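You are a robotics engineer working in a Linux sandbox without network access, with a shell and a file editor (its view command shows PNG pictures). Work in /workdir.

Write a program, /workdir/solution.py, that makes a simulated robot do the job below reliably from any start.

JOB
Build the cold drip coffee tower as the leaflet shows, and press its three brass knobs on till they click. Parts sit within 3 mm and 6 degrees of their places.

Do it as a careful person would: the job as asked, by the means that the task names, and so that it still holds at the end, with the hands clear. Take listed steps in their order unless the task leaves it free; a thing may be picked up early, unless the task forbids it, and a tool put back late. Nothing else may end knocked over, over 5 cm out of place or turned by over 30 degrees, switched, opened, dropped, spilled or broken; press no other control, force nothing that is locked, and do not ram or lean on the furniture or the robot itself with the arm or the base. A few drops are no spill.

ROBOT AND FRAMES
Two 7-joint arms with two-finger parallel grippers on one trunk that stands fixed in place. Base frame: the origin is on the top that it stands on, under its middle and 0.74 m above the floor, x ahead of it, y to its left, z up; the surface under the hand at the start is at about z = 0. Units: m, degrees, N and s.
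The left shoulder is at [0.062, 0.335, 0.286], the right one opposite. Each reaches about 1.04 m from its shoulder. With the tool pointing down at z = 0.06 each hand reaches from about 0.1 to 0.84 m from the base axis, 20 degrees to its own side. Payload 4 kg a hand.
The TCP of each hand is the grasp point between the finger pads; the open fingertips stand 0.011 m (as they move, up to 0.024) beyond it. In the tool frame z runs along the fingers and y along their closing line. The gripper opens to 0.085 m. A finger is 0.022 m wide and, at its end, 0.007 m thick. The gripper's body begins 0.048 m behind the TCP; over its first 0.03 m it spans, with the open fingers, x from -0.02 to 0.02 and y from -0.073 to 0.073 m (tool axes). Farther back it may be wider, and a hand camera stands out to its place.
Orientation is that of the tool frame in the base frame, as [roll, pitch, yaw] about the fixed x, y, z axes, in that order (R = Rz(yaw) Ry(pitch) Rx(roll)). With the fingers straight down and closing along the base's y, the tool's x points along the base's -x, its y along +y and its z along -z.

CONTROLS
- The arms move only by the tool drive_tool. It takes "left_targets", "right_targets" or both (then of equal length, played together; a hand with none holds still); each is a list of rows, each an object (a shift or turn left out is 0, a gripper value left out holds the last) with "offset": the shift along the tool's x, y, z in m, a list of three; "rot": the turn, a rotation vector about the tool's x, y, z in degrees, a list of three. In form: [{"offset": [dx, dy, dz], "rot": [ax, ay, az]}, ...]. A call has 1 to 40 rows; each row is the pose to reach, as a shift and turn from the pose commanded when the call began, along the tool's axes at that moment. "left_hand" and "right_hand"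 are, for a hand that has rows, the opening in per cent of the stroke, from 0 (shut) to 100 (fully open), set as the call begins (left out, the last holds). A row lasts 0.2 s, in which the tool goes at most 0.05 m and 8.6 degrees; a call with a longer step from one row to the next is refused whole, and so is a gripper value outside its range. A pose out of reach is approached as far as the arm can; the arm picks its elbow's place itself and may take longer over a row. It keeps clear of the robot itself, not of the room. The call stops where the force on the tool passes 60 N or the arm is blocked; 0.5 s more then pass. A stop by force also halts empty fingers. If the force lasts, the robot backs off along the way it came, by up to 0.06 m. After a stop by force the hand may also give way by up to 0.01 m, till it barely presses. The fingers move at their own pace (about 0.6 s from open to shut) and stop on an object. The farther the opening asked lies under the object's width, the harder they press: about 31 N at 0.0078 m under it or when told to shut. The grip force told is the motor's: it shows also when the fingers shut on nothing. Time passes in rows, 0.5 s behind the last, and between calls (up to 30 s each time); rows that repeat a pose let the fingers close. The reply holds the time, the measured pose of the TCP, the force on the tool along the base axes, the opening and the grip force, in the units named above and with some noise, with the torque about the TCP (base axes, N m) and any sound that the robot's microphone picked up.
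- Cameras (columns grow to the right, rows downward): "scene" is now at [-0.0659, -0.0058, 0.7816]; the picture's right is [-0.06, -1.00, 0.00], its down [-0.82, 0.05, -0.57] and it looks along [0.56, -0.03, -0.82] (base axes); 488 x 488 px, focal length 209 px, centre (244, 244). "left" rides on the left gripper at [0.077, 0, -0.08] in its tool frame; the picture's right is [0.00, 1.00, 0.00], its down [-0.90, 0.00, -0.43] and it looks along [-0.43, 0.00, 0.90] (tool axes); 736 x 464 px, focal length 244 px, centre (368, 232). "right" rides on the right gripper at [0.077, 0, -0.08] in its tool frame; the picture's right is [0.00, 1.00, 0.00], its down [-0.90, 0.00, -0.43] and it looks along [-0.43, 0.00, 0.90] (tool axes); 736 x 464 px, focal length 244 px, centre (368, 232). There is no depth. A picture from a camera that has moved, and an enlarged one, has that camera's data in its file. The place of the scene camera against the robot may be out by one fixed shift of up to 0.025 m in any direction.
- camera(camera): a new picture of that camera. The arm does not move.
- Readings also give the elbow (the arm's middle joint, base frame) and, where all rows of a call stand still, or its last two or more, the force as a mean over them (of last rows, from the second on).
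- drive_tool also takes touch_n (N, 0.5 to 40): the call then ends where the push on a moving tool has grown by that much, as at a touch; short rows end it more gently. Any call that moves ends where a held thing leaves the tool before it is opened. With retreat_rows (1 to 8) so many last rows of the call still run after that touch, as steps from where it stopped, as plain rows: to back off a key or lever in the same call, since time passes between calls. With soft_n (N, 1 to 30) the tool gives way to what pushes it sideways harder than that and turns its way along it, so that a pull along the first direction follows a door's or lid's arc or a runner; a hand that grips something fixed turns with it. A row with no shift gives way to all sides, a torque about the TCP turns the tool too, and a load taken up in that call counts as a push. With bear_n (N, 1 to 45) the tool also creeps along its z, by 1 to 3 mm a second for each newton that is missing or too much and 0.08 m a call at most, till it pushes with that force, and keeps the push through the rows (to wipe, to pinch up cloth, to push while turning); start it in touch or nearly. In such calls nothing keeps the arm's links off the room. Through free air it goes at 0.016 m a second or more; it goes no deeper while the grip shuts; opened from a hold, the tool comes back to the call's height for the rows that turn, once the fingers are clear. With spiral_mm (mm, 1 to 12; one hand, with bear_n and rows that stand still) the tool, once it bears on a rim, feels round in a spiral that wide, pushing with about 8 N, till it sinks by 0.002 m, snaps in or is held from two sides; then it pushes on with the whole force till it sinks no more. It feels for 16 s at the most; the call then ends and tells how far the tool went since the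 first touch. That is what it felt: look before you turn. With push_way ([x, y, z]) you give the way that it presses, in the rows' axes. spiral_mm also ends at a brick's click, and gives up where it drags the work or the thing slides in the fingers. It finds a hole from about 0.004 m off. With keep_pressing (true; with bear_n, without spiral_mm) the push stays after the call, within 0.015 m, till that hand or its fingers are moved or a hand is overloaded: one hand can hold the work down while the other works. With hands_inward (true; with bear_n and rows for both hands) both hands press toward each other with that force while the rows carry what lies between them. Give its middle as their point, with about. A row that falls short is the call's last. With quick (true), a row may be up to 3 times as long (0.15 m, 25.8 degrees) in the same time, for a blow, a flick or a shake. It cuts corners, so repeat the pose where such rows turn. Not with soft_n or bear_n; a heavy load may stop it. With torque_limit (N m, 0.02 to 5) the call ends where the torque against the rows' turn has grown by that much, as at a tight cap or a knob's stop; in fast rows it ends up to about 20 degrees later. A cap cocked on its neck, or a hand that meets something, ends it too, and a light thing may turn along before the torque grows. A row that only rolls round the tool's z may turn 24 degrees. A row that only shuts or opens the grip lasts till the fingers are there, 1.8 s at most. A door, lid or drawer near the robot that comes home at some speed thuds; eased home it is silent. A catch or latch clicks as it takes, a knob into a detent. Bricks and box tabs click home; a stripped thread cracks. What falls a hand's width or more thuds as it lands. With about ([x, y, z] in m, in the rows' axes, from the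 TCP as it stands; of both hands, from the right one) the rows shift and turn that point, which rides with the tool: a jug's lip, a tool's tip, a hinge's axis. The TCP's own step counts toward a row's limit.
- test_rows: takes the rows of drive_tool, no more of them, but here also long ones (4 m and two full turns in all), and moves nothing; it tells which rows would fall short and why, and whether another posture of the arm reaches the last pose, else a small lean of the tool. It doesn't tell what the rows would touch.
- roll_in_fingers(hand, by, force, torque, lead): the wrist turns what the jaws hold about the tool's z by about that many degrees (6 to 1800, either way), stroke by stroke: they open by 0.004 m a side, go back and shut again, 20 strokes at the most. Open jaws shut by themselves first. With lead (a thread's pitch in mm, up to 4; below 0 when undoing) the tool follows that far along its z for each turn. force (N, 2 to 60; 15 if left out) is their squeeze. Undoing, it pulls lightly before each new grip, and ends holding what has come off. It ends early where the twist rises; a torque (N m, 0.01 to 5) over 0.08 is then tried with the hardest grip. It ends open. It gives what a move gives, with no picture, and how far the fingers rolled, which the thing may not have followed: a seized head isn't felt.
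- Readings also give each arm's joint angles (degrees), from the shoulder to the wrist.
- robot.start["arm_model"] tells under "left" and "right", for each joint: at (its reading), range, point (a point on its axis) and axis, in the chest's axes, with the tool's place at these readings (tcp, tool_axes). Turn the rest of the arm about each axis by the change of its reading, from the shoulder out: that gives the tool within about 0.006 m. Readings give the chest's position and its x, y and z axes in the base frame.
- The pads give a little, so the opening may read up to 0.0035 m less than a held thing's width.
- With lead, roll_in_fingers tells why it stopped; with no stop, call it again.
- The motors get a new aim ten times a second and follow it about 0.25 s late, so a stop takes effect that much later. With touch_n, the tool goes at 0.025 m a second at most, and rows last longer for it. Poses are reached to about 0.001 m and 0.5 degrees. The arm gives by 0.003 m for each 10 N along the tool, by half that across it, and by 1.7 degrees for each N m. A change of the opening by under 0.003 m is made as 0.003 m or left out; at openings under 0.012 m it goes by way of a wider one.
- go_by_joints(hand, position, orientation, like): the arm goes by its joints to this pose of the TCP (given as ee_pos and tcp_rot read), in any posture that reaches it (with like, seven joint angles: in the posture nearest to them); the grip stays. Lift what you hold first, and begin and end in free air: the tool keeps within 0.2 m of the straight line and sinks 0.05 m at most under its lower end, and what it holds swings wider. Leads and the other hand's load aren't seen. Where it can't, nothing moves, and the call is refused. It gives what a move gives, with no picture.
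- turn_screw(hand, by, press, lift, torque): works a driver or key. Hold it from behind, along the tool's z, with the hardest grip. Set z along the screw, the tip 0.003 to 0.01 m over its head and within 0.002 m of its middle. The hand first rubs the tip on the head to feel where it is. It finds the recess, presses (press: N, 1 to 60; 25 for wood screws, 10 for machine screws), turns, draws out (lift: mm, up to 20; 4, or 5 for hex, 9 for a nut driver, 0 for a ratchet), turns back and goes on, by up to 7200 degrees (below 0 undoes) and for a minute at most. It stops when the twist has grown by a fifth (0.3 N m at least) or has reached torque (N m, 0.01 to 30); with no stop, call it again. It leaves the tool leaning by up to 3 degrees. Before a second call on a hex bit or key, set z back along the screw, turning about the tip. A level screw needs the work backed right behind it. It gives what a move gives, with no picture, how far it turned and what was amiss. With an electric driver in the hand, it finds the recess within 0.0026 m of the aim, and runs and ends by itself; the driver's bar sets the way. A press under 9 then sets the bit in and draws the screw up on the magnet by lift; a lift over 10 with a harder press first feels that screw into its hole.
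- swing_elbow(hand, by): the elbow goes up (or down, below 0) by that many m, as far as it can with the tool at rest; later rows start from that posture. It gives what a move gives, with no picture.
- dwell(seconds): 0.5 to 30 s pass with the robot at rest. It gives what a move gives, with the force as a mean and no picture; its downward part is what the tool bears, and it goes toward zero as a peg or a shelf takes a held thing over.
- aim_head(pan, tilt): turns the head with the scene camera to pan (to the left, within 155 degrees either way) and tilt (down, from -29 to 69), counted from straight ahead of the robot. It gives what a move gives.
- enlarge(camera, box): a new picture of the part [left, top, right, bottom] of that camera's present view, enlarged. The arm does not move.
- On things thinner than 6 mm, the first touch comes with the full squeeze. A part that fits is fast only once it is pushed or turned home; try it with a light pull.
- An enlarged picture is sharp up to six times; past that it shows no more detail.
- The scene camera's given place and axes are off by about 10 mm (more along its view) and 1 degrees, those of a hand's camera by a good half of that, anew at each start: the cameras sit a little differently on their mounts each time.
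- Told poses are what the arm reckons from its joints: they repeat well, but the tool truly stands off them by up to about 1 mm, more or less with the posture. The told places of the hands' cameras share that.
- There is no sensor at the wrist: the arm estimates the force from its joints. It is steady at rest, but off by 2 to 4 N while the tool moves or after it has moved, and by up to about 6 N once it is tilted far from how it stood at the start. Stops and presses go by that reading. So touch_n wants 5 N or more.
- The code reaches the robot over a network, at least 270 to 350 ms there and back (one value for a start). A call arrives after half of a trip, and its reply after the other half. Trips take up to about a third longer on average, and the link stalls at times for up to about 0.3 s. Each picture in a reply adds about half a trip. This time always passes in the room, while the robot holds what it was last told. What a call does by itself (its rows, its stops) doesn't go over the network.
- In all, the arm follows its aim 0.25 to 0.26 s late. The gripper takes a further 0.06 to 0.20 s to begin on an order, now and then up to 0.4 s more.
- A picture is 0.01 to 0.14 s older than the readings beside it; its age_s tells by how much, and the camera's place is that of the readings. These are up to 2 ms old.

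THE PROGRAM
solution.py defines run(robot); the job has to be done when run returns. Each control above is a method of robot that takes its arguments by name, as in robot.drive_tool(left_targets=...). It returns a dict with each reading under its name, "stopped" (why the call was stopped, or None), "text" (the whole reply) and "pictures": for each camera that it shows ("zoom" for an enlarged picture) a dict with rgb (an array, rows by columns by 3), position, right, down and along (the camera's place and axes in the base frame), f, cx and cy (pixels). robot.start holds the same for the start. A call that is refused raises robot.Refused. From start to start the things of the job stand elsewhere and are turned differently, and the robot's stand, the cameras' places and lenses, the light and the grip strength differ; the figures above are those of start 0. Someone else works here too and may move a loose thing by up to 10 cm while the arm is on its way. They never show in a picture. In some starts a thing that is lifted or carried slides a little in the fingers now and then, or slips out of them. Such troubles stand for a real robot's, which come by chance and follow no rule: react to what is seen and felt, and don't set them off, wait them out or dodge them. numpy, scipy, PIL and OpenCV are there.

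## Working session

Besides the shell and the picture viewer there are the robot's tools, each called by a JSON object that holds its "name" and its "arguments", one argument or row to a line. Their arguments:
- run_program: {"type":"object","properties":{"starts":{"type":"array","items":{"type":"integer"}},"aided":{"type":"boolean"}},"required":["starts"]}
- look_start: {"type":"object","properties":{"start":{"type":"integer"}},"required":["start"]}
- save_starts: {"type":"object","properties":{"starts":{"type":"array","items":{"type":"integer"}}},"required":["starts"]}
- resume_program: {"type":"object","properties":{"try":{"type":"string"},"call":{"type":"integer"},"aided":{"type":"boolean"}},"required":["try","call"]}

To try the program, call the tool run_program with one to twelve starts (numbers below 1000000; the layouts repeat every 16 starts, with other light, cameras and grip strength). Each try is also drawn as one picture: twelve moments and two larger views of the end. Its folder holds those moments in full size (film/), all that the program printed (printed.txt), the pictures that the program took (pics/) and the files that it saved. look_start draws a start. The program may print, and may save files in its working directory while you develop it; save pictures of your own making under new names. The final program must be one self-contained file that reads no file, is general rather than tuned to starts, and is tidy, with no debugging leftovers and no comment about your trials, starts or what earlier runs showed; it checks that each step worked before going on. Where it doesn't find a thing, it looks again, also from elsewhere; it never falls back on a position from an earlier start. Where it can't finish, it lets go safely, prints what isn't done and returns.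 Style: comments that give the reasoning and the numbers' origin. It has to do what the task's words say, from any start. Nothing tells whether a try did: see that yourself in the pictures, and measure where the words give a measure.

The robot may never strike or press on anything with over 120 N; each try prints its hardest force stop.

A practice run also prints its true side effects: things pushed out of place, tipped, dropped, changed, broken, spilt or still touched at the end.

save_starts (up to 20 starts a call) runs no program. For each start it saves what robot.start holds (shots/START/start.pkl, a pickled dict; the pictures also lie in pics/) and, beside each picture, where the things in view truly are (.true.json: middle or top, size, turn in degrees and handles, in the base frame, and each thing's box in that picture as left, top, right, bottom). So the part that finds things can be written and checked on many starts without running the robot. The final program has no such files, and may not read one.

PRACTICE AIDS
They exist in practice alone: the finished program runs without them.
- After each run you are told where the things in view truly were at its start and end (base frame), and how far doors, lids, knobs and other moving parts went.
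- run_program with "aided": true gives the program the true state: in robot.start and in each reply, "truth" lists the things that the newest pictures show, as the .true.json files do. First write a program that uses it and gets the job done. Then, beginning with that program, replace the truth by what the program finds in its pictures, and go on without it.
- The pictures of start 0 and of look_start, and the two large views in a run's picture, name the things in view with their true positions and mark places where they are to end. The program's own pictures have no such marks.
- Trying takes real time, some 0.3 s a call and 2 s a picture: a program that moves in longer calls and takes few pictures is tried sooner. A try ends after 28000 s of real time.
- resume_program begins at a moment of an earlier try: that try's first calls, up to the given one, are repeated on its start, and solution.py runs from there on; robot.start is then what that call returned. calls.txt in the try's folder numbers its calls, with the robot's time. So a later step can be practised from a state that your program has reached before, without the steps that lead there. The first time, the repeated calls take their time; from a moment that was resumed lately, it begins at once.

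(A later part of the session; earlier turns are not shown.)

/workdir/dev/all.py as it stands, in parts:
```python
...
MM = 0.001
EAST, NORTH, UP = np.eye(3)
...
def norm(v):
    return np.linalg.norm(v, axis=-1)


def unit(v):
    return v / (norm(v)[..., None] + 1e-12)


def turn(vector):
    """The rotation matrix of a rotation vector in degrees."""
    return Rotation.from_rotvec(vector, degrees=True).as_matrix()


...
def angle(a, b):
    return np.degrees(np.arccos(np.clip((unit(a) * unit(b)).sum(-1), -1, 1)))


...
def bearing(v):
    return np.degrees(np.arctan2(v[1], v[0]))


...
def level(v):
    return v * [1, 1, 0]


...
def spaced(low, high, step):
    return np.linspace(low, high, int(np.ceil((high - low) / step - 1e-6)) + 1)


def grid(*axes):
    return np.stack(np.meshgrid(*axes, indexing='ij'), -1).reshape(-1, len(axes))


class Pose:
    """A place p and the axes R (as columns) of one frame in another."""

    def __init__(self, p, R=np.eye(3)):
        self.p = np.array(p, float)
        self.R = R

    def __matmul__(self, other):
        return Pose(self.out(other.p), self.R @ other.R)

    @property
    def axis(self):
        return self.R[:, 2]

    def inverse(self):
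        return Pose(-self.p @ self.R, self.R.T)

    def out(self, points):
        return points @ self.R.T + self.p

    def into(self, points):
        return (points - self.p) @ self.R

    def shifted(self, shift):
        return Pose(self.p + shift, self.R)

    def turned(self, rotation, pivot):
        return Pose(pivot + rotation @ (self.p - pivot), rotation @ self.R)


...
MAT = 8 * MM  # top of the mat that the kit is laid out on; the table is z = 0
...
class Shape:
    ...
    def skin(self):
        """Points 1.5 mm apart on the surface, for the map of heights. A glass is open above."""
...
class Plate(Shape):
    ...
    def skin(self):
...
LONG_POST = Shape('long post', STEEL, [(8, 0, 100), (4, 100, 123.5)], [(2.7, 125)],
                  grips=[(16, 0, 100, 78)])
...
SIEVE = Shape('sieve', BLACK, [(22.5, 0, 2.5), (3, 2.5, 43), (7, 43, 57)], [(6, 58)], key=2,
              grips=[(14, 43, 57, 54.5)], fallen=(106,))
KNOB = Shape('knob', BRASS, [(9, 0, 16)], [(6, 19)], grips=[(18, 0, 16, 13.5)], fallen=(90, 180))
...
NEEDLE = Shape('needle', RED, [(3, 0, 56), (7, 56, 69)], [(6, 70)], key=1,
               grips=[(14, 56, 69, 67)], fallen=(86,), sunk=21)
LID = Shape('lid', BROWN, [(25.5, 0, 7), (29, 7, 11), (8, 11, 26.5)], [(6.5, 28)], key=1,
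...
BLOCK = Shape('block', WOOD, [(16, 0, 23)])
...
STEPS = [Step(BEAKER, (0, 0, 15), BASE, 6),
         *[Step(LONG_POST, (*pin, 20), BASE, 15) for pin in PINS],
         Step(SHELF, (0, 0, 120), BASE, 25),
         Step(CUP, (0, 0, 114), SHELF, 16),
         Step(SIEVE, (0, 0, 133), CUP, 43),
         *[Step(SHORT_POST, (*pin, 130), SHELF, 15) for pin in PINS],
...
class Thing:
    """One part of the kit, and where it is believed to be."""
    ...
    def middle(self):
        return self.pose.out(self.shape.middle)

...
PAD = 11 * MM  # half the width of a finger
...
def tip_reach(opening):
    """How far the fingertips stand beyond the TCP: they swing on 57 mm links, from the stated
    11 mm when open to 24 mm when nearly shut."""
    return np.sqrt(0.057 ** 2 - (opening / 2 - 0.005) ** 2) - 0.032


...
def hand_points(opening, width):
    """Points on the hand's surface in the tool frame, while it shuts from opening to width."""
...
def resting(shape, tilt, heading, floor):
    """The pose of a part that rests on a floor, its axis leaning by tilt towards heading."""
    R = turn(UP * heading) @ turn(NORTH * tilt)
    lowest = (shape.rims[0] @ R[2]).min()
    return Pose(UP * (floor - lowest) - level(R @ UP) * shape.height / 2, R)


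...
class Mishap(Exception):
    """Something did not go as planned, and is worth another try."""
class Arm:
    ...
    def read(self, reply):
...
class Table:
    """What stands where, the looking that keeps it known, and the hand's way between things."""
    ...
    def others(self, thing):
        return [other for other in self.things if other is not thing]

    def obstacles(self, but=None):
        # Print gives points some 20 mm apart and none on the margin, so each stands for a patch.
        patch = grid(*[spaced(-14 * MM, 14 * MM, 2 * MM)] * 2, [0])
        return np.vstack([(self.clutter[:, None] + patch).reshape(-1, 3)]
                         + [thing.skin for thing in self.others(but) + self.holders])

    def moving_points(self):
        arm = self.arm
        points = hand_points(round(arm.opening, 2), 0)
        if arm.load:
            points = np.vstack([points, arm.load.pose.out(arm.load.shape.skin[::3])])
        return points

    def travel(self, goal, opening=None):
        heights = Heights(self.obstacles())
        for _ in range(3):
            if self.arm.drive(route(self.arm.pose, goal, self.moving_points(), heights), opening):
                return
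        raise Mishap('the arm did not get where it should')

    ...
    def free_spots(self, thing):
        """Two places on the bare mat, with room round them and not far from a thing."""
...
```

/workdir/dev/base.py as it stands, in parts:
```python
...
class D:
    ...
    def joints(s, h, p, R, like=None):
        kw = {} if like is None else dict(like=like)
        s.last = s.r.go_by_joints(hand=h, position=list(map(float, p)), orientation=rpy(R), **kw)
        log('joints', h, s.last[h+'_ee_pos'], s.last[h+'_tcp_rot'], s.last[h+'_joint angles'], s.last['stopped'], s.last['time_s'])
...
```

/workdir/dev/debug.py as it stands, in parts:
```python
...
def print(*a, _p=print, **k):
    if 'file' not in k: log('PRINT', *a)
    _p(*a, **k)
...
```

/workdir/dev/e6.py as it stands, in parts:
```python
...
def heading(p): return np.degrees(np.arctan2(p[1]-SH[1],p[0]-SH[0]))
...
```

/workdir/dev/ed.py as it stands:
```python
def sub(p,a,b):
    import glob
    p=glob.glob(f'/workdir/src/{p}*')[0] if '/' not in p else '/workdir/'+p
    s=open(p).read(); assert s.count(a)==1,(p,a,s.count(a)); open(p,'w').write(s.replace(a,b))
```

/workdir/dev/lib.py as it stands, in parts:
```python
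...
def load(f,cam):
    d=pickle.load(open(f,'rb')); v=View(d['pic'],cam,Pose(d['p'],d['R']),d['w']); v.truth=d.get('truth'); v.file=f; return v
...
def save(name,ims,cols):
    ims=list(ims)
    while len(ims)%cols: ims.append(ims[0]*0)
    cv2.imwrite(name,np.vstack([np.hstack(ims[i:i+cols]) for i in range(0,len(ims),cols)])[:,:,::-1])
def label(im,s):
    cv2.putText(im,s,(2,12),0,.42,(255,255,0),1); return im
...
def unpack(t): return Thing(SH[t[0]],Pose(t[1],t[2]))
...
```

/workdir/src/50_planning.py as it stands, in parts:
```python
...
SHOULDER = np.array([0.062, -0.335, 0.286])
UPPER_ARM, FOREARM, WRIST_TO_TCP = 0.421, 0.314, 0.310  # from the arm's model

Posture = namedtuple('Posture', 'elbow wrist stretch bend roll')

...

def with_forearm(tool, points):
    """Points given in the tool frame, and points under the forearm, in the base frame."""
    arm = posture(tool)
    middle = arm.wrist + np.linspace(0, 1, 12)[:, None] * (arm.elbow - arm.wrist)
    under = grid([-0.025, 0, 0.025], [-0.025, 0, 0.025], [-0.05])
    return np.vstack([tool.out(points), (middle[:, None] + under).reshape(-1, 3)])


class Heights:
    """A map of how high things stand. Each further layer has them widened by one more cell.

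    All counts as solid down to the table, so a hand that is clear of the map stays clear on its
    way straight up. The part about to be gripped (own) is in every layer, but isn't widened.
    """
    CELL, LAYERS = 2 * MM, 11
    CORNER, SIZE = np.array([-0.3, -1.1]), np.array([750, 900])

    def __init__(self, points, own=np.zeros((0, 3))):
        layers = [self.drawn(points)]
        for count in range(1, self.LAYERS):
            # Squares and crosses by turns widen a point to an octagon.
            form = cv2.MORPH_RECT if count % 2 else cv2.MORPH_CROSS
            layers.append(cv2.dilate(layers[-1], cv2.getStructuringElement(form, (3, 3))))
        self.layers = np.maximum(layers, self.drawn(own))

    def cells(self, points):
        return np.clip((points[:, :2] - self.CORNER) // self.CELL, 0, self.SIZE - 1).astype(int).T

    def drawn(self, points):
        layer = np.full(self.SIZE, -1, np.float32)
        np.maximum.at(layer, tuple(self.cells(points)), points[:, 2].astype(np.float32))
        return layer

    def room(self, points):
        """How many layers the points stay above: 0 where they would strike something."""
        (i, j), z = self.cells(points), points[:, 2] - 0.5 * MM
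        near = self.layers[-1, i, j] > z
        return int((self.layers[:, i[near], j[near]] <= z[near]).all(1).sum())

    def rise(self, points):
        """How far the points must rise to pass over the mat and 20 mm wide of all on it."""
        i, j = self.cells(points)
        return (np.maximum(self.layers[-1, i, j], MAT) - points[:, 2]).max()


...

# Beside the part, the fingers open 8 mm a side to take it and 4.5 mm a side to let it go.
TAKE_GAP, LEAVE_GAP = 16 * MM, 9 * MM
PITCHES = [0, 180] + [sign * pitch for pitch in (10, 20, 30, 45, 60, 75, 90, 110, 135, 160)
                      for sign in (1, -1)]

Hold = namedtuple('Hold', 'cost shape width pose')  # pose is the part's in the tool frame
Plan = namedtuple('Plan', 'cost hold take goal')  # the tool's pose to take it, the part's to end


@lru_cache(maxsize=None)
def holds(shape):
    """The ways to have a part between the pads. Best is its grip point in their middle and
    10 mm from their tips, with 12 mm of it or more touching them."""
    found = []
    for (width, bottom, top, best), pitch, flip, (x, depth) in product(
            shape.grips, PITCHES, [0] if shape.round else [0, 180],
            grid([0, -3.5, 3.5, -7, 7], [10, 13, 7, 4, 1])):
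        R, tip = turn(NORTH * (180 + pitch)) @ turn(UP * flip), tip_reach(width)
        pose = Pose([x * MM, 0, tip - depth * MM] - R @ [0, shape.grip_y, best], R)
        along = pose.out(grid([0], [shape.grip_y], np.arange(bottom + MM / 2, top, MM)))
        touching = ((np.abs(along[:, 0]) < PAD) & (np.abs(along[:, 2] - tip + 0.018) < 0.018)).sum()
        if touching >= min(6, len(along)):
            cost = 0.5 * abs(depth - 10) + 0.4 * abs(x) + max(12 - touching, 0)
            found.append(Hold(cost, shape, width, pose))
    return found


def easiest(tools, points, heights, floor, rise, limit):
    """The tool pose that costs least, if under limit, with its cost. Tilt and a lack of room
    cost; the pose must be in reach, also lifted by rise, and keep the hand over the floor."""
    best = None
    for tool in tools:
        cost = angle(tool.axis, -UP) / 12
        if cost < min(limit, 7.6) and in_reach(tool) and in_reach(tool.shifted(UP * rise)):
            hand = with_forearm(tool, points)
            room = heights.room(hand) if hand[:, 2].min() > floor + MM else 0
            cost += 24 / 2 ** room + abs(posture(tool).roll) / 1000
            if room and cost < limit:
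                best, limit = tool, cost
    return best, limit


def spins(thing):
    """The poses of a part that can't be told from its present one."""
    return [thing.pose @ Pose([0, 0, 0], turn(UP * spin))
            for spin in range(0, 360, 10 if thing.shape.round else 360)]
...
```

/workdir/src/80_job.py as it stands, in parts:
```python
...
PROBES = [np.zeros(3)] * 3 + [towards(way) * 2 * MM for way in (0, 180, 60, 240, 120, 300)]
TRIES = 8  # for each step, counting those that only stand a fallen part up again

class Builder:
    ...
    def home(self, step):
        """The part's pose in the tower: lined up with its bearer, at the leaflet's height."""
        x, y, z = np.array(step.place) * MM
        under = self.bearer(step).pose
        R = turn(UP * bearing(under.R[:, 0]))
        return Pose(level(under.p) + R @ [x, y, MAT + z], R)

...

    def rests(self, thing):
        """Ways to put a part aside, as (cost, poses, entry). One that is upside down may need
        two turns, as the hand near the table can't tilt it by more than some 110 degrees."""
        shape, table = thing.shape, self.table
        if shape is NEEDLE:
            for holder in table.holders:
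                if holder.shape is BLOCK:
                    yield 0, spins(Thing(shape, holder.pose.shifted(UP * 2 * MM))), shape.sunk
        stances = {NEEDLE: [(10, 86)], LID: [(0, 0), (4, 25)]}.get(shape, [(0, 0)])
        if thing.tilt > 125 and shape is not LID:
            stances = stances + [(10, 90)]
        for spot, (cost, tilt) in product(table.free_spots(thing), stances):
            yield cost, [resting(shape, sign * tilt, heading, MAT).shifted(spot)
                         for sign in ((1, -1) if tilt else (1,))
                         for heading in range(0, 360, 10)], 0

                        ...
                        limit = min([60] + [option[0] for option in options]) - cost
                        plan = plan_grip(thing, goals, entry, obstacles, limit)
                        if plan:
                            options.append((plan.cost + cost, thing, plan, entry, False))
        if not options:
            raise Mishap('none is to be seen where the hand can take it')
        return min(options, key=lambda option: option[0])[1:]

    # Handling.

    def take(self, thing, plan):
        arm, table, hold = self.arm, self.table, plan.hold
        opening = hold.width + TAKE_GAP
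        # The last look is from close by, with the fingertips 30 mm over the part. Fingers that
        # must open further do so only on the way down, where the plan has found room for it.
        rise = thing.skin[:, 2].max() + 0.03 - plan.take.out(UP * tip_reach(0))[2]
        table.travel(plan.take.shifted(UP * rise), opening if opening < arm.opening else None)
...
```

```bash
cd /workdir && cp -r src src_v014b && cat > dev/e10.py <<'EOF'
from ed import sub
# ---- geometry: arrays of poses
sub('10','''    return np.degrees(np.arctan2(v[1], v[0]))''','''    return np.degrees(np.arctan2(v[..., 1], v[..., 0]))''')
sub('10','''    """A place p and the axes R (as columns) of one frame in another."""
''','''    """A place p and the axes R (as columns) of one frame in another, or an array of such."""
''')
sub('10','''        return Pose(self.out(other.p), self.R @ other.R)

    @property
    def axis(self):
        return self.R[:, 2]
''','''        return Pose(self.p + (self.R @ other.p[..., None])[..., 0], self.R @ other.R)

    def __getitem__(self, index):
        return Pose(self.p[index], self.R[index])

    @property
    def axis(self):
        return self.R[..., 2]
''')
s=open('/workdir/src/50_planning.py').read()
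a=s.index("Posture = namedtuple"); b=s.index("def with_forearm")
s=s[:a]+'''Posture = namedtuple('Posture', 'elbow wrist stretch twist bend roll')


def pointing_down(heading):
    """Tool axes with the fingers straight down and the camera facing towards a heading."""
    return turn(UP * heading) @ np.diag([-1.0, 1, -1])


def posture(tool):
    """How the arm stands for a tool pose with its elbow up. twist, bend and roll are the angles
    of its last three joints."""
    wrist = tool.p - WRIST_TO_TCP * tool.axis
    stretch, out = norm(wrist - SHOULDER), unit(wrist - SHOULDER)
    along = (UPPER_ARM ** 2 - FOREARM ** 2 + stretch ** 2) / (2 * stretch)
    above = np.sqrt(np.maximum(UPPER_ARM ** 2 - along ** 2, 0))
    elbow = SHOULDER + along[..., None] * out + above[..., None] * unit(UP - out[..., 2:] * out)
    forearm = wrist - elbow
    twist = angle(np.cross(forearm, tool.axis), np.cross(UP, out))
    roll = bearing((forearm[..., None, :] @ tool.R)[..., 0, :])
    return Posture(elbow, wrist, stretch, twist, angle(forearm, tool.axis), roll)


def in_reach(tool):
    """Whether the arm takes this pose well short of its joints' stops (elbow straight at a
    stretch of 0.735 and folded at 0.24, bend 117, roll 175), and without its wrist straightening
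    or flipping over on the way from pointing down."""
    arm = posture(tool)
    return ((0.30 < arm.stretch) & (arm.stretch < 0.71) & (arm.twist < 115)
            & (18 < arm.bend) & (arm.bend < 110) & (np.abs(arm.roll) < 145))


'''+s[b:]
a=s.index("class Heights"); b=s.index("    def room(")
s=s[:a]+'''class Heights:
    """A map of how high things stand. Each further layer has them widened by one more cell.

    All counts as solid down to the table, so a hand that is clear of the map stays clear on its
    way straight up.
    """
    CELL = 2 * MM
    CORNER, SIZE = np.array([-0.3, -1.1]), np.array([750, 900])

    def __init__(self, points, count=11, floor=-1):
        layers = [np.full(self.SIZE, floor, np.float32)]
        np.maximum.at(layers[0], tuple(self.cells(points)), points[:, 2].astype(np.float32))
        while len(layers) < count:
            # Squares and crosses by turns widen a point to an octagon.
            form = cv2.MORPH_RECT if len(layers) % 2 else cv2.MORPH_CROSS
            layers.append(cv2.dilate(layers[-1], cv2.getStructuringElement(form, (3, 3))))
        self.layers = np.array(layers)

    def cells(self, points):
        cells = ((points[:, :2] - self.CORNER) / self.CELL).astype(int)
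        return np.clip(cells, 0, self.SIZE - 1).T

'''+s[b:]
a=s.index("Hold = namedtuple")
s=s[:a]+'''Hold = namedtuple('Hold', 'cost shape width pose')  # pose is the part's in the tool frame
Plan = namedtuple('Plan', 'cost hold take leave start goal')  # tool poses, and their sites


@lru_cache(maxsize=None)
def holds(shape):
    """The ways to have a part between the pads. Best is its grip point in their middle and
    10 mm from their tips, with 12 mm of it or more touching them."""
    found = []
    for (width, bottom, top, best), pitch, flip in product(shape.grips, PITCHES,
                                                           [0] if shape.round else [0, 180]):
        R, tip = turn(NORTH * (180 + pitch)) @ turn(UP * flip), tip_reach(width)
        contact = grid([0], [shape.grip_y], np.arange(bottom + MM / 2, top, MM))
        # Where other things hem a fallen part in, any stretch of it may be the free one.
        elsewhere = spaced(bottom + 5 * MM, top - 5 * MM, 0.022) if top - bottom > 0.03 else []
        for z, (x, depth) in product([best, *elsewhere],
                                     grid([0, -3.5, 3.5, -7, 7], [10, 13, 7, 4, 1])):
            pose = Pose([x * MM, 0, tip - depth * MM] - R @ [0, shape.grip_y, z], R)
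            u, _, w = pose.out(contact).T
            touching = ((np.abs(u) < PAD) & (np.abs(w - tip + 0.018) < 0.018)).sum()
            if touching >= min(6, len(contact)):
                cost = 0.5 * abs(depth - 10) + 0.4 * abs(x) + max(12 - touching, 0)
                found.append(Hold(cost + 1.5 * (z != best), shape, width, pose))
    return found


class Site:
    """A pose that a part has or may be given, and the hand's easiest pose there for each hold.

    Tilt and a lack of room cost. Room takes long to work out, so a hold's cost counts only the
    tilt until the hold is about to be chosen.
    """

    def __init__(self, thing, heights, gap, entry=0, choices=None):
        self.thing, self.heights, self.gap, self.entry = thing, heights, gap, entry
        self.holds = choices or holds(thing.shape)
        self.later = 0  # the cost of the moves that must follow from here
        self.own, self.floor = Heights(thing.skin, 1), np.clip(thing.skin[:, 2].min(), 0, MAT)
        # A round part looks the same however it is spun, so the hand may go all round it.
        spins = np.outer(range(0, 360, 10 if thing.shape.round else 360), UP)
        backs = [hold.pose.inverse() for hold in self.holds]
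        self.tools = (thing.pose @ Pose(0 * spins, turn(spins))
                      @ Pose([[back.p] for back in backs], np.array([[back.R] for back in backs])))
        tilts = angle(self.tools.axis, -UP)
        possible = (tilts < 92) & in_reach(self.tools) & in_reach(self.tools.shifted(UP * 0.1))
        for R in thing.failed:
            possible &= (self.tools.R * R).sum((2, 3)) < 1 + 2 * np.cos(np.radians(15))
        self.tilt_costs = np.where(possible, tilts / 12 + np.abs(posture(self.tools).roll) / 1000,
                                   np.inf)
        self.costs, self.chosen = self.tilt_costs.min(1), {}

    def settled(self, k):
        """Whether the cost of hold k is final. If not, it is made so."""
        if k in self.chosen:
            return True
        width, tools = self.holds[k].width, self.tools[k]
        points = hand_points(width + self.gap, width)
        self.costs[k], self.chosen[k] = np.inf, None
        for spin in np.argsort(self.tilt_costs[k]):
            tool, least = tools[spin], self.tilt_costs[k, spin]
            if least + 0.05 >= self.costs[k]:
                break
            if tool.p[2] + (points @ tool.R[2]).min() < self.floor:
                continue
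            # A sample of the points rules most poses out.
            for some in points[::13], points:
                hand = with_forearm(tool, some)
                room = self.heights.room(hand) * self.own.room(hand)
                cost = least + 24 / 2 ** room if room else np.inf
                if cost >= self.costs[k]:
                    break
            else:
                self.costs[k], self.chosen[k] = cost, tool
        return False


def easiest_move(start, goals):
    """The cheapest plan to take a part from one site to any of the others. Where there is none,
    its cost is infinite."""
    hold_costs = np.array([hold.cost for hold in start.holds])
    while True:
        totals = hold_costs + start.costs + [goal.costs + goal.later for goal in goals]
        g, k = np.unravel_index(np.argmin(totals), totals.shape)
        if np.isinf(totals[g, k]) or start.settled(k) and goals[g].settled(k):
            return Plan(totals[g, k], start.holds[k], start.chosen.get(k), goals[g].chosen.get(k),
                        start, goals[g])
'''
s=s.replace('''        """How far the points must rise to pass over the mat and 20 mm wide of all on it."""
        i, j = self.cells(points)
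        return (np.maximum(self.layers[-1, i, j], MAT) - points[:, 2]).max()''','''        """How far the points must rise to pass over the floor and 20 mm wide of all on it."""
        i, j = self.cells(points)
        return (self.layers[-1, i, j] - points[:, 2]).max()''')
open('/workdir/src/50_planning.py','w').write(s)

sub('70','''    def moving_points(self):''','''    def airspace(self):
        """What a travelling hand keeps over. Empty, it passes over the tallest loose part
        everywhere, since someone may have moved that."""
        tops = [] if self.arm.load else [thing.skin[:, 2].max() for thing in self.loose]
        return Heights(self.obstacles(), floor=min(max([MAT] + tops), MAT + LONG_POST.height))

    def moving_points(self):''')
sub('70','''        heights = Heights(self.obstacles())
        for _ in range(3):''','''        heights = self.airspace()
        for _ in range(3):''')
sub('70','''        heights = Heights(self.obstacles())
        for share''','''        heights = self.airspace()
        for share''')

s=open('/workdir/src/80_job.py').read()
a=s.index("    def rests("); b=s.index("    # Handling.")
s=s[:a]+'''    def rests(self, thing, heights, choices=None):
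        """Two lists of sites where a part can be put aside: standing, and lying.

        The hand tilts well only across the arm's direction, so a part is laid down pointing
        that way. From there it can be stood up with a tilt of some 45 degrees at either end.
        """
        shape, spots = thing.shape, self.table.free_spots(thing)
        standing = [(Pose(spot + UP * MAT), 0) for spot in spots]
        if shape is NEEDLE:
            standing = [(holder.pose.shifted(UP * 2 * MM), NEEDLE.sunk)
                        for holder in self.table.holders if holder.shape is BLOCK]
        lying = [(resting(shape, shape.fallen[0], bearing(spot - SHOULDER) + way, MAT).shifted(spot), 0)
                 for spot in spots for way in (-105, -75, 75, 105) if shape.round]
        for poses in standing, lying:
            yield [Site(Thing(shape, pose), heights, TAKE_GAP, entry, choices)
                   for pose, entry in poses if entry or heights.room(pose.out(shape.skin)) > 4]

    def plan(self, thing, step):
        """The first move on a part's easiest way into the tower. A hard way may be made easier
        by putting the part down and taking it anew, at most twice."""
        heights = Heights(self.table.obstacles(thing))
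        start = Site(thing, heights, TAKE_GAP)
        goals = [Site(Thing(step.shape, self.home(step)), heights, LEAVE_GAP, step.entry * MM)]
        plan = easiest_move(start, goals)
        for sites in self.rests(thing, heights) if plan.cost > EASY else ():
            for site in sites:
                site.later = easiest_move(site, goals).cost + 2
            goals += sites
            plan = easiest_move(start, goals)
            if plan.cost < FAIR:
                break
        return plan

    def choose(self, step):
        """Of like parts the easiest is taken, but first one that has fallen against the tower."""
        table = self.table
        plans = [self.plan(thing, step) for thing in table.loose if thing.shape is step.shape]
        plans = [plan for plan in plans if np.isfinite(plan.cost)]
        if not plans:
            raise Mishap('none is to be seen where the hand can take it')
        return min(plans, key=lambda plan: (
            norm(level(plan.start.thing.middle - table.tower[0].middle)) > 0.1, plan.cost))

'''+s[b:]
s=s.replace('''TRIES = 8 ''','''EASY, FAIR = 7, 14  # costs of a plan: upright and with some room; a quarter turn and room
TRIES = 8 ''')
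open('/workdir/src/80_job.py','w').write(s)
EOF
cd dev && python e10.py && cat > t14.py <<'EOF'
from lib import *
import time
def states(run):
    out={}
    for f in sorted(glob.glob(f'/workdir/runs/{run}/v/state*.pkl')):
        d=pickle.load(open(f,'rb')); out.setdefault(len(d['tower'])-1,d)
    return out
def builder(d):
    B=Builder.__new__(Builder); T=B.table=Table(None)
    T.tower,T.loose,T.holders=([unpack(t) for t in d[k]] for k in ('tower','loose','holders')); T.clutter,T.bare=d['clutter'],d['bare']
    return B,T
def show(B,step):
    t0=time.process_time()
    try: plan=B.choose(step)
    except Mishap as e: return None,f'NONE {time.process_time()-t0:.0f}s'
    h=plan.hold
    return plan,f"c{plan.cost:4.1f} h{h.cost:.1f} p{angle(-h.pose.axis,UP):.0f} t{angle(plan.take.axis,-UP):.0f}/{angle(plan.leave.axis,-UP):.0f} {'HOME' if not plan.goal.later else 'rest%.0f'%plan.goal.thing.tilt} {time.process_time()-t0:.0f}s"
def scene(rng,i,tilt):
    runs=sorted(r.split('/')[-1] for r in glob.glob('/workdir/runs/014*')); step=STEPS[i]
    run=rng.choice(runs); B,T=builder(states(run)[i]); same=[t for t in T.loose if t.shape is step.shape]; old=same[0]
    T.loose.remove(old); tree=cKDTree(T.obstacles()[::3,:2]); rest=same[1:]
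    for _ in range(200):
        spot=old.middle+rng.uniform(0,.8)*(T.tower[0].middle-old.middle)+rng.normal(0,.04,3)
        t=Thing(step.shape,resting(step.shape,tilt,rng.uniform(0,360),MAT).shifted(level(spot)))
        gap=tree.query(t.skin[::5,:2])[0].min()
        if gap>.001: break
    T.loose.append(t); T.holders+=rest; T.loose=[x for x in T.loose if x not in rest]
    return B,T,t,run,gap
if __name__=='__main__':
    for i in map(int,sys.argv[3:]):
      step=STEPS[i]
      for tilt in step.shape.fallen if step.shape.round else (0,):
        for rep in range(int(sys.argv[2])):
            seed=[int(sys.argv[1]),i,tilt,rep]
            B,T,t,run,gap=scene(np.random.default_rng(seed),i,tilt); out=[]
            for _ in range(5):
                plan,s=show(B,step); out.append(s)
                if not plan or not plan.goal.later: break
                T.loose.remove(t); t=plan.goal.thing; T.loose.append(t)
            print(seed,step.shape.name,f'gap {gap*1e3:.0f}',' => '.join(out),flush=True)
EOF
cat > t8.py <<'EOF'
from t14 import *
for run in sys.argv[1:]:
    S=states(run)
    print(run,*[f'\n  {STEPS[i].shape.name:10s} '+show(builder(S[i])[0],STEPS[i])[1] for i in sorted(S)])
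EOF
nproc; free -g; OMP_NUM_THREADS=1 python t8.py 014_start34; grep PLAN ../runs/014_start34/log.txt | sed 's/.*cost/cost/' | cut -c1-30 | tr '\n' ';'
```

```text
2
               total        used        free      shared  buff/cache   available
Mem:               3           0           3           0           0           3
Swap:              0           0           0
014_start34 
  beaker     c 0.1 h0.0 p0 t0/0 HOME 1s 
  long post  c 1.5 h1.5 p0 t0/0 HOME 3s 
  long post  c 0.9 h0.0 p0 t0/0 HOME 1s 
  long post  c 0.8 h0.0 p0 t0/0 HOME 1s 
  shelf      c 2.9 h2.0 p0 t0/0 HOME 0s 
  cup        c 1.6 h0.0 p10 t9/10 HOME 0s 
  sieve      c 0.0 h0.0 p0 t0/0 HOME 0s 
  short post c 0.1 h0.0 p0 t0/0 HOME 2s 
  short post c 0.1 h0.0 p0 t0/0 HOME 1s 
  short post c 0.1 h0.0 p0 t0/0 HOME 0s 
  shelf      c 2.9 h2.0 p0 t0/0 HOME 0s 
  knob       c 0.8 h0.0 p0 t0/0 HOME 0s 
  knob       c 1.6 h0.0 p0 t0/0 HOME 0s 
  knob       c 1.8 h0.0 p0 t1/0 HOME 0s 
  bowl       c 0.1 h0.0 p0 t0/0 HOME 0s 
  needle     c 7.6 h4.5 p0 t1/0 HOME 2s 
  lid        c 0.1 h0.0 p0 t1/0 HOME 0s
cost 0.06 hold 0.0 final True ;cost 1.54 hold 0.0 final True ;cost 0.87 hold 0.0 final True ;cost 0.83 hold 0.0 final True ;cost 2.88 hold 2.0 final True ;cost 1.64 hold 0.0 final True ;cost 0.05 hold 0.0 final True ;cost 0.07 hold 0.0 final True ;cost 0.10 hold 0.0 final True ;cost 0.07 hold 0.0 final True ;cost 2.95 hold 2.0 final True ;cost 0.82 hold 0.0 final True ;cost 1.56 hold 0.0 final True ;cost 1.78 hold 0.0 final True ;cost 0.06 hold 0.0 final True ;cost 6.57 hold 3.5 final True ;cost 0.10 hold 0.0 final True ;
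```

```bash
cd /workdir/dev && python - <<'EOF'
from ed import sub
sub('50','1.5 * (z != best)','2.5 * (z != best)')
sub('80','EASY, FAIR = 7, 14','EASY, FAIR = 8, 14')
EOF
export OMP_NUM_THREADS=1; (timeout 560 python t14.py 1 5 1 3 7 9 4 10 > a.txt 2>&1 &) ; timeout 560 python t14.py 1 4 6 11 13 15 16 > b.txt 2>&1; sleep 20; cat a.txt b.txt
```

```text
[1, 1, 90, 0] long post gap 10 c20.7 h5.4 p90 t0/0 rest90 6s => c12.4 h4.0 p90 t0/90 HOME 2s
[1, 1, 90, 1] long post gap 19 c19.2 h7.0 p75 t18/75 rest0 5s => c 1.5 h0.0 p0 t0/0 HOME 1s
[1, 1, 90, 2] long post gap 46 c12.4 h4.0 p90 t0/90 HOME 1s
[1, 1, 90, 3] long post gap 7 c20.5 h4.0 p90 t0/0 rest90 8s => c14.3 h3.0 p75 t15/75 rest0 7s => c 1.5 h0.0 p0 t0/0 HOME 1s
[1, 1, 90, 4] long post gap 2 c18.1 h5.4 p90 t0/90 rest0 5s => c 1.5 h0.0 p0 t0/0 HOME 1s
[1, 3, 90, 0] long post gap 9 c11.4 h3.0 p75 t15/75 HOME 1s
[1, 3, 90, 1] long post gap 17 c15.7 h4.5 p75 t18/75 HOME 5s
[1, 3, 90, 2] long post gap 5 c10.8 h3.0 p75 t15/75 HOME 2s
[1, 3, 90, 3] long post gap 18 c11.4 h3.0 p75 t15/75 HOME 1s
[1, 3, 90, 4] long post gap 3 c14.6 h4.0 p90 t0/90 HOME 4s
[1, 7, 90, 0] short post gap 18 c15.2 h4.5 p75 t18/75 rest0 4s => c 0.0 h0.0 p0 t0/0 HOME 1s
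[1, 7, 90, 1] short post gap 9 c24.4 h6.8 p110 t20/20 rest90 4s => c 9.1 h1.5 p90 t0/90 HOME 1s
[1, 7, 90, 2] short post gap 18 c31.1 h7.0 p90 t10/0 rest90 4s => c 9.1 h1.5 p90 t0/90 HOME 1s
[1, 7, 90, 3] short post gap 1 c13.9 h5.5 p75 t15/75 HOME 1s
[1, 7, 90, 4] short post gap 110 c17.6 h3.0 p110 t20/20 rest90 3s => c 9.1 h1.5 p90 t0/90 HOME 1s
[1, 9, 90, 0] short post gap 10 c10.6 h1.5 p90 t0/90 HOME 1s
[1, 9, 90, 1] short post gap 7 c 9.3 h1.5 p90 t0/90 HOME 1s
[1, 9, 90, 2] short post gap 7 c16.0 h4.0 p90 t0/0 rest90 4s => c 9.1 h1.5 p90 t0/90 HOME 1s
[1, 9, 90, 3] short post gap 18 c10.7 h3.0 p75 t15/75 HOME 1s
[1, 9, 90, 4] short post gap 4 c16.2 h4.0 p90 t0/90 HOME 3s
[1, 4, 0, 0] shelf gap 0 c15.8 h10.5 p20 t20/20 HOME 0s
[1, 4, 0, 1] shelf gap 0 c13.7 h7.4 p0 t0/0 HOME 0s
[1, 4, 0, 2] shelf gap 12 c 6.4 h6.0 p0 t0/0 HOME 0s
[1, 4, 0, 3] shelf gap 11 c 6.9 h6.0 p0 t0/0 HOME 0s
[1, 4, 0, 4] shelf gap 3 c 7.1 h6.0 p0 t0/0 HOME 0s
[1, 10, 0, 0] shelf gap 2 c 6.5 h6.0 p0 t0/0 HOME 0s
[1, 10, 0, 1] shelf gap 27 c 6.5 h6.0 p0 t0/0 HOME 0s
[1, 10, 0, 2] shelf gap 0 NONE 0s
[1, 10, 0, 3] shelf gap 2 c 6.4 h6.0 p0 t0/0 HOME 0s
[1, 10, 0, 4] shelf gap 6 c 6.4 h6.0 p0 t0/0 HOME 0s
[1, 6, 106, 0] sieve gap 11 NONE 1s
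[1, 6, 106, 1] sieve gap 75 c21.2 h3.0 p110 t4/4 rest106 1s => c15.4 h4.3 p45 t61/45 rest0 1s => c 0.0 h0.0 p0 t0/0 HOME 0s
[1, 6, 106, 2] sieve gap 42 c15.4 h4.3 p45 t61/45 rest0 1s => c 0.0 h0.0 p0 t0/0 HOME 0s
[1, 6, 106, 3] sieve gap 15 c29.1 h7.3 p110 t10/4 rest106 1s => c15.4 h4.3 p45 t61/45 rest0 1s => c 0.0 h0.0 p0 t0/0 HOME 0s
[1, 11, 90, 0] knob gap 7 NONE 1s
[1, 11, 90, 1] knob gap 40 c18.0 h3.0 p90 t0/0 rest90 1s => c12.1 h3.0 p75 t15/75 HOME 0s
[1, 11, 90, 2] knob gap 22 c24.9 h4.4 p110 t20/20 rest90 1s => c12.1 h3.0 p75 t15/75 HOME 0s
[1, 11, 90, 3] knob gap 5 NONE 1s
[1, 11, 180, 0] knob gap 17 NONE 1s
[1, 11, 180, 1] knob gap 2 NONE 1s
[1, 11, 180, 2] knob gap 26 NONE 1s
[1, 11, 180, 3] knob gap 10 NONE 1s
[1, 13, 90, 0] knob gap 12 c23.6 h11.9 p75 t18/75 HOME 1s
[1, 13, 90, 1] knob gap 6 NONE 1s
[1, 13, 90, 2] knob gap 12 NONE 1s
[1, 13, 90, 3] knob gap 8 c33.7 h11.8 p90 t10/90 HOME 1s
[1, 13, 180, 0] knob gap 32 NONE 1s
[1, 13, 180, 1] knob gap 3 NONE 1s
[1, 13, 180, 2] knob gap 2 NONE 1s
[1, 13, 180, 3] knob gap 11 NONE 1s
[1, 15, 86, 0] needle gap 4 NONE 3s
[1, 15, 86, 1] needle gap 10 NONE 4s
[1, 15, 86, 2] needle gap 10 c51.8 h13.3 p90 t11/4 rest86 3s => c23.2 h6.3 p30 t56/30 rest1 3s => c 7.6 h4.5 p0 t1/0 HOME 2s
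[1, 15, 86, 3] needle gap 3 NONE 3s
[1, 16, 143, 0] lid gap 50 c37.5 h8.0 p135 t8/8 rest143 2s => c26.1 h8.0 p90 t53/90 HOME 2s
[1, 16, 143, 1] lid gap 67 c37.5 h8.0 p135 t8/8 rest143 2s => c26.1 h8.0 p90 t53/90 HOME 2s
[1, 16, 143, 2] lid gap 17 c42.8 h10.9 p160 t19/17 rest143 2s => c26.1 h8.0 p90 t53/90 HOME 2s
[1, 16, 143, 3] lid gap 34 c26.2 h8.0 p90 t53/90 HOME 2s
[1, 16, 180, 0] lid gap 26 c39.3 h8.0 p160 t20/17 rest143 2s => c26.1 h8.0 p90 t53/90 HOME 2s
[1, 16, 180, 1] lid gap 5 c40.1 h8.0 p160 t20/17 rest143 2s => c26.1 h8.0 p90 t53/90 HOME 2s
[1, 16, 180, 2] lid gap 33 c39.3 h8.0 p180 t0/37 rest143 2s => c26.1 h8.0 p90 t53/90 HOME 2s
[1, 16, 180, 3] lid gap 37 c39.3 h8.0 p180 t0/37 rest143 2s => c26.1 h8.0 p90 t53/90 HOME 2s
```

```bash
cd /workdir/dev && cat > t16.py <<'EOF'
from t14 import *
ims=[]
for a in sys.argv[1:]:
    seed=list(map(int,a.split(','))); B,T,t,run,gap=scene(np.random.default_rng(seed),seed[1],seed[2])
    H=Heights(T.obstacles(t),1).layers[0]; O=Heights(t.skin,1).layers[0]
    c=Heights(t.skin,1).cells(t.middle[None])[:,0]; sl=np.s_[c[0]-70:c[0]+70,c[1]-70:c[1]+70]
    im=cv2.applyColorMap(np.uint8(np.clip(H[sl]/.15,0,1)*255),cv2.COLORMAP_JET)[:,:,::-1].copy(); im[H[sl]<0]=255; im[O[sl]>0]=(255,0,255)
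    ims.append(label(cv2.resize(im[::-1,::-1],None,fx=2.5,fy=2.5,interpolation=0),a))
save('/workdir/pics/t16.png',ims,4)
EOF
OMP_NUM_THREADS=1 python t16.py 1,6,106,0 1,11,90,0 1,11,90,3 1,13,90,1 1,13,90,2 1,15,86,0 1,15,86,1 1,15,86,3
```

```text
(no output)
```

View /workdir/pics/t16.png

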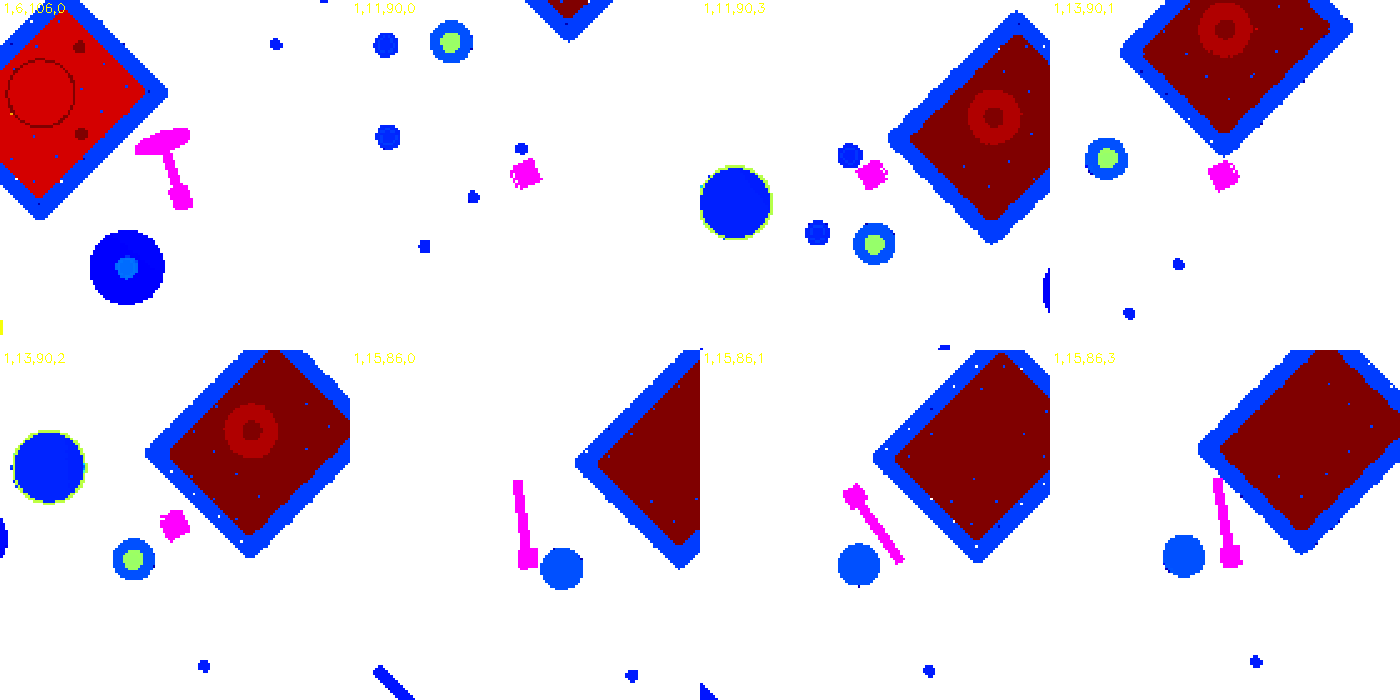

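```bash
cd /workdir/dev && python - <<'EOF'
from ed import sub
s=open('/workdir/src/50_planning.py').read()
a=s.index("    found = []\n    for (width, bottom"); b=s.index("class Site")
s=s[:a]+'''    found, offsets = [], grid([0, -3.5, 3.5, -7, 7], [10, 13, 7, 4, 1])

    def add(cost, width, R, point, contact):
        tip = tip_reach(width)
        for x, depth in offsets:
            pose = Pose([x * MM, 0, tip - depth * MM] - R @ point, R)
            u, _, w = pose.out(contact).T
            touching = ((np.abs(u) < PAD) & (np.abs(w - tip + 0.018) < 0.018)).sum()
            if touching >= min(6, len(contact)):
                poor = 0.5 * abs(depth - 10) + 0.4 * abs(x) + max(12 - touching, 0)
                found.append(Hold(cost + poor, shape, width, pose))

    for rank, (width, bottom, top, best) in enumerate(shape.grips):
        contact = grid([0], [shape.grip_y], np.arange(bottom + MM / 2, top, MM))
        # Where a part has fallen, any stretch of it may be the one that is free.
        elsewhere = spaced(bottom + 2.5 * MM, top - 2.5 * MM, 0.024) if top - bottom > 0.011 else []
        for pitch, flip, z in product(PITCHES, [0] if shape.round else [0, 180], [best, *elsewhere]):
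            add(3 * rank + 2.5 * (z != best), width, turn(NORTH * (180 + pitch)) @ turn(UP * flip),
                [0, shape.grip_y, z], contact)
    if shape in (KNOB, NEEDLE, SIEVE):
        # Small parts can also be lifted by their two ends.
        for sign in 1, -1:
            add(4, shape.height, turn(EAST * sign * 90), shape.middle,
                shape.middle + grid([0], spaced(-6 * MM, 6 * MM, MM), [0]))
    return found


'''+s[b:]
open('/workdir/src/50_planning.py','w').write(s)
sub('50','''    def __init__(self, thing, heights, gap, entry=0, choices=None):
        self.thing, self.heights, self.gap, self.entry = thing, heights, gap, entry
''','''    def __init__(self, thing, heights, entry=0, final=False, choices=None):
        self.thing, self.heights, self.entry, self.final = thing, heights, entry, final
        self.gap = NARROW if final or thing.tilt > 30 else WIDE
''')
sub('50','''        self.tilt_costs = np.where(possible, tilts / 12 + np.abs(posture(self.tools).roll) / 1000,
                                   np.inf)
''','''        costs = tilts / 12 + (tilts / 30) ** 2 + np.abs(posture(self.tools).roll) / 1000
        self.tilt_costs = np.where(possible, costs, np.inf)
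''')
sub('50','''# Beside the part, the fingers open 8 mm a side to take it and 4.5 mm a side to let it go.
TAKE_GAP, LEAVE_GAP = 16 * MM, 9 * MM
''','''# The fingers open 8 mm a side to take a part that stands and could be knocked over, and 4.5 mm
# a side to take one that lies or to let go.
WIDE, NARROW = 16 * MM, 9 * MM
''')
sub('20','grips=[(14, 43, 57, 54.5)]','grips=[(14, 43, 57, 54.5), (6, 3, 43, 30)]')
sub('20','grips=[(14, 56, 69, 67)]','grips=[(14, 56, 69, 67), (6, 0, 56, 40)]')
sub('80','heights, TAKE_GAP, entry, choices)','heights, entry, choices=choices)')
sub('80','Site(thing, heights, TAKE_GAP)','Site(thing, heights)')
sub('80','heights, LEAVE_GAP, step.entry * MM)]','heights, step.entry * MM, final=True)]')
sub('80','EASY, FAIR = 8, 14','EASY, FAIR = 8, 18')
EOF
export OMP_NUM_THREADS=1; (timeout 560 python t14.py 1 4 1 3 7 9 0 5 14 > a.txt 2>&1 &) ; timeout 560 python t14.py 1 5 6 11 13 15 > b.txt 2>&1; sleep 100; cat a.txt b.txt
```

```text
[1, 1, 90, 0] long post gap 10 c24.7 h4.0 p90 t0/0 rest90 6s => c17.8 h4.3 p30 t60/30 HOME 1s
[1, 1, 90, 1] long post gap 19 c23.8 h6.9 p60 t30/60 rest0 5s => c 1.5 h0.0 p0 t0/0 HOME 1s
[1, 1, 90, 2] long post gap 46 c21.4 h4.0 p90 t0/90 HOME 4s
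[1, 1, 90, 3] long post gap 7 c25.2 h4.0 p90 t0/0 rest90 6s => c19.0 h6.8 p45 t45/45 HOME 6s
[1, 3, 90, 0] long post gap 9 c17.2 h4.3 p45 t45/45 HOME 1s
[1, 3, 90, 1] long post gap 17 c20.1 h4.5 p75 t18/75 HOME 4s
[1, 3, 90, 2] long post gap 5 c17.3 h3.0 p75 t15/75 HOME 2s
[1, 3, 90, 3] long post gap 18 c17.3 h4.3 p45 t45/45 HOME 1s
[1, 7, 90, 0] short post gap 18 c19.5 h4.3 p45 t45/45 HOME 4s
[1, 7, 90, 1] short post gap 9 c30.3 h5.5 p90 t0/0 rest90 5s => c16.6 h4.3 p45 t45/45 HOME 1s
[1, 7, 90, 2] short post gap 18 c30.8 h7.0 p90 t20/0 rest90 4s => c16.5 h4.3 p45 t45/45 HOME 1s
[1, 7, 90, 3] short post gap 1 c19.8 h5.5 p75 t15/75 HOME 3s
[1, 9, 90, 0] short post gap 10 c18.8 h1.5 p90 t0/90 HOME 3s
[1, 9, 90, 1] short post gap 7 c18.0 h4.3 p45 t45/45 HOME 1s
[1, 9, 90, 2] short post gap 7 c24.0 h8.3 p60 t30/60 HOME 4s
[1, 9, 90, 3] short post gap 18 c17.1 h4.4 p60 t30/60 HOME 1s
[1, 0, 90, 0] beaker gap 15 c16.8 h1.5 p90 t10/0 rest90 4s => c12.2 h0.0 p45 t45/45 HOME 1s
[1, 0, 90, 1] beaker gap 16 c12.7 h0.0 p60 t30/60 HOME 1s
[1, 0, 90, 2] beaker gap 11 c12.4 h0.0 p45 t46/45 HOME 1s
[1, 0, 90, 3] beaker gap 83 c15.2 h0.0 p90 t10/0 rest90 3s => c12.2 h0.0 p45 t45/45 HOME 1s
[1, 0, 180, 0] beaker gap 52 c27.9 h0.0 p110 t70/20 rest90 3s => c12.2 h0.0 p45 t45/45 HOME 1s
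[1, 0, 180, 1] beaker gap 11 c31.9 h3.9 p135 t45/45 rest90 6s => c12.4 h0.0 p45 t45/45 HOME 1s
[1, 0, 180, 2] beaker gap 63 c27.8 h0.0 p110 t70/20 rest90 3s => c12.2 h0.0 p45 t45/45 HOME 1s
[1, 0, 180, 3] beaker gap 10 c30.7 h2.5 p110 t70/22 rest90 4s => c12.2 h0.0 p45 t45/45 HOME 1s
[1, 5, 90, 0] cup gap 12 c17.9 h1.4 p75 t18/75 rest0 1s => c 0.0 h0.0 p0 t0/0 HOME 0s
[1, 5, 90, 1] cup gap 8 c16.9 h2.5 p90 t0/0 rest90 5s => c12.2 h0.0 p45 t45/45 HOME 1s
[1, 5, 90, 2] cup gap 51 c13.6 h0.0 p60 t31/60 HOME 1s
[1, 5, 90, 3] cup gap 31 c14.5 h0.0 p75 t18/75 HOME 1s
[1, 5, 180, 0] cup gap 71 c27.1 h0.0 p135 t45/45 rest90 2s => c12.9 h0.0 p60 t31/60 HOME 1s
[1, 5, 180, 1] cup gap 118 c26.4 h0.0 p135 t45/45 rest90 2s => c12.2 h0.0 p45 t45/45 HOME 1s
[1, 5, 180, 2] cup gap 134 c28.3 h1.5 p135 t45/46 rest90 2s => c12.5 h0.0 p45 t46/45 HOME 1s
[1, 5, 180, 3] cup gap 54 c26.4 h0.0 p135 t45/45 rest90 3s => c12.2 h0.0 p45 t45/45 HOME 1s
[1, 14, 90, 0] bowl gap 26 c12.2 h0.0 p45 t45/45 HOME 1s
[1, 14, 90, 1] bowl gap 9 c37.6 h7.0 p75 t25/15 rest90 7s => c12.2 h0.0 p45 t45/45 HOME 1s
[1, 14, 90, 2] bowl gap 1 c18.4 h4.0 p60 t31/60 HOME 4s
[1, 14, 90, 3] bowl gap 39 c14.2 h0.0 p75 t15/75 HOME 1s
[1, 14, 180, 0] bowl gap 18 c26.5 h0.0 p135 t45/45 rest90 2s => c12.3 h0.0 p45 t46/45 HOME 1s
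[1, 14, 180, 1] bowl gap 2 c29.6 h2.5 p135 t45/45 rest90 3s => c12.2 h0.0 p45 t45/45 HOME 1s
[1, 14, 180, 2] bowl gap 87 c26.9 h0.0 p135 t45/45 rest90 3s => c12.7 h0.0 p60 t30/60 HOME 1s
[1, 14, 180, 3] bowl gap 58 c26.4 h0.0 p135 t45/45 rest90 2s => c12.2 h0.0 p45 t45/45 HOME 1s
[1, 6, 106, 0] sieve gap 11 c33.8 h6.0 p110 t19/4 rest106 9s => c21.8 h4.4 p60 t46/60 rest0 8s => c 0.0 h0.0 p0 t0/0 HOME 1s
[1, 6, 106, 1] sieve gap 75 c27.6 h3.0 p110 t4/4 rest106 8s => c21.8 h4.3 p45 t61/45 rest0 8s => c 0.0 h0.0 p0 t0/0 HOME 1s
[1, 6, 106, 2] sieve gap 42 c21.8 h4.3 p45 t61/45 rest0 9s => c 0.0 h0.0 p0 t0/0 HOME 1s
[1, 6, 106, 3] sieve gap 15 c32.4 h6.0 p110 t19/4 rest106 8s => c21.8 h4.4 p60 t46/60 rest0 6s => c 0.0 h0.0 p0 t0/0 HOME 1s
[1, 6, 106, 4] sieve gap 11 c21.8 h4.4 p60 t46/60 rest0 7s => c 0.0 h0.0 p0 t0/0 HOME 1s
[1, 11, 90, 0] knob gap 7 c29.6 h6.9 p90 t10/0 rest90 3s => c18.2 h4.0 p60 t30/60 HOME 3s
[1, 11, 90, 1] knob gap 40 c24.1 h3.0 p90 t0/0 rest90 3s => c18.2 h4.0 p60 t30/60 HOME 3s
[1, 11, 90, 2] knob gap 22 c30.2 h5.5 p110 t20/20 rest90 3s => c18.2 h4.0 p60 t30/60 HOME 2s
[1, 11, 90, 3] knob gap 5 NONE 4s
[1, 11, 90, 4] knob gap 33 c22.0 h1.5 p90 t0/0 rest90 3s => c18.2 h4.0 p60 t30/60 HOME 3s
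[1, 11, 180, 0] knob gap 17 c50.7 h12.3 p135 t45/45 rest90 4s => c18.2 h4.0 p60 t30/60 HOME 2s
[1, 11, 180, 1] knob gap 2 NONE 5s
[1, 11, 180, 2] knob gap 26 c44.8 h10.9 p135 t45/45 rest90 5s => c18.2 h4.0 p60 t30/60 HOME 2s
[1, 11, 180, 3] knob gap 10 c46.2 h10.9 p135 t45/45 rest90 5s => c18.2 h4.0 p60 t30/60 HOME 3s
[1, 11, 180, 4] knob gap 29 c42.5 h10.9 p135 t45/45 rest90 4s => c17.4 h4.0 p60 t30/60 HOME 1s
[1, 13, 90, 0] knob gap 12 c30.2 h11.9 p75 t18/75 HOME 3s
[1, 13, 90, 1] knob gap 6 c45.4 h8.9 p110 t20/20 rest90 3s => c18.2 h4.0 p60 t30/60 HOME 2s
[1, 13, 90, 2] knob gap 12 NONE 3s
[1, 13, 90, 3] knob gap 8 c35.8 h10.4 p90 t20/0 rest90 3s => c18.2 h4.0 p60 t30/60 HOME 2s
[1, 13, 90, 4] knob gap 20 c21.0 h1.5 p90 t0/0 rest90 3s => c17.4 h4.0 p60 t30/60 HOME 1s
[1, 13, 180, 0] knob gap 32 c43.7 h10.9 p135 t45/45 rest90 4s => c18.7 h3.0 p75 t15/75 HOME 3s
[1, 13, 180, 1] knob gap 3 NONE 5s
[1, 13, 180, 2] knob gap 2 c51.1 h12.3 p135 t45/45 rest90 5s => c17.9 h3.0 p75 t15/75 HOME 1s
[1, 13, 180, 3] knob gap 11 NONE 4s
[1, 13, 180, 4] knob gap 23 c43.6 h10.9 p135 t45/45 rest90 4s => c18.2 h4.0 p60 t30/60 HOME 3s
[1, 15, 86, 0] needle gap 4 c35.9 h8.8 p45 t41/45 rest1 17s => c 7.6 h4.5 p0 t1/0 HOME 6s
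[1, 15, 86, 1] needle gap 10 c46.4 h13.3 p90 t20/4 rest86 17s => c27.7 h6.3 p30 t56/30 rest0 16s => c 7.6 h4.5 p0 t0/0 HOME 6s
[1, 15, 86, 2] needle gap 10 c40.2 h13.3 p75 t15/76 rest1 18s => c 7.6 h4.5 p0 t1/0 HOME 6s
[1, 15, 86, 3] needle gap 3 c56.8 h12.4 p75 t15/11 rest86 17s => c27.6 h6.3 p30 t56/29 rest1 17s => c 7.6 h4.5 p0 t1/0 HOME 6s
[1, 15, 86, 4] needle gap 10 c34.5 h4.5 p90 t11/4 rest86 15s => c26.3 h6.3 p30 t56/30 rest1 15s => c 6.1 h0.0 p0 t1/0 HOME 4s
```

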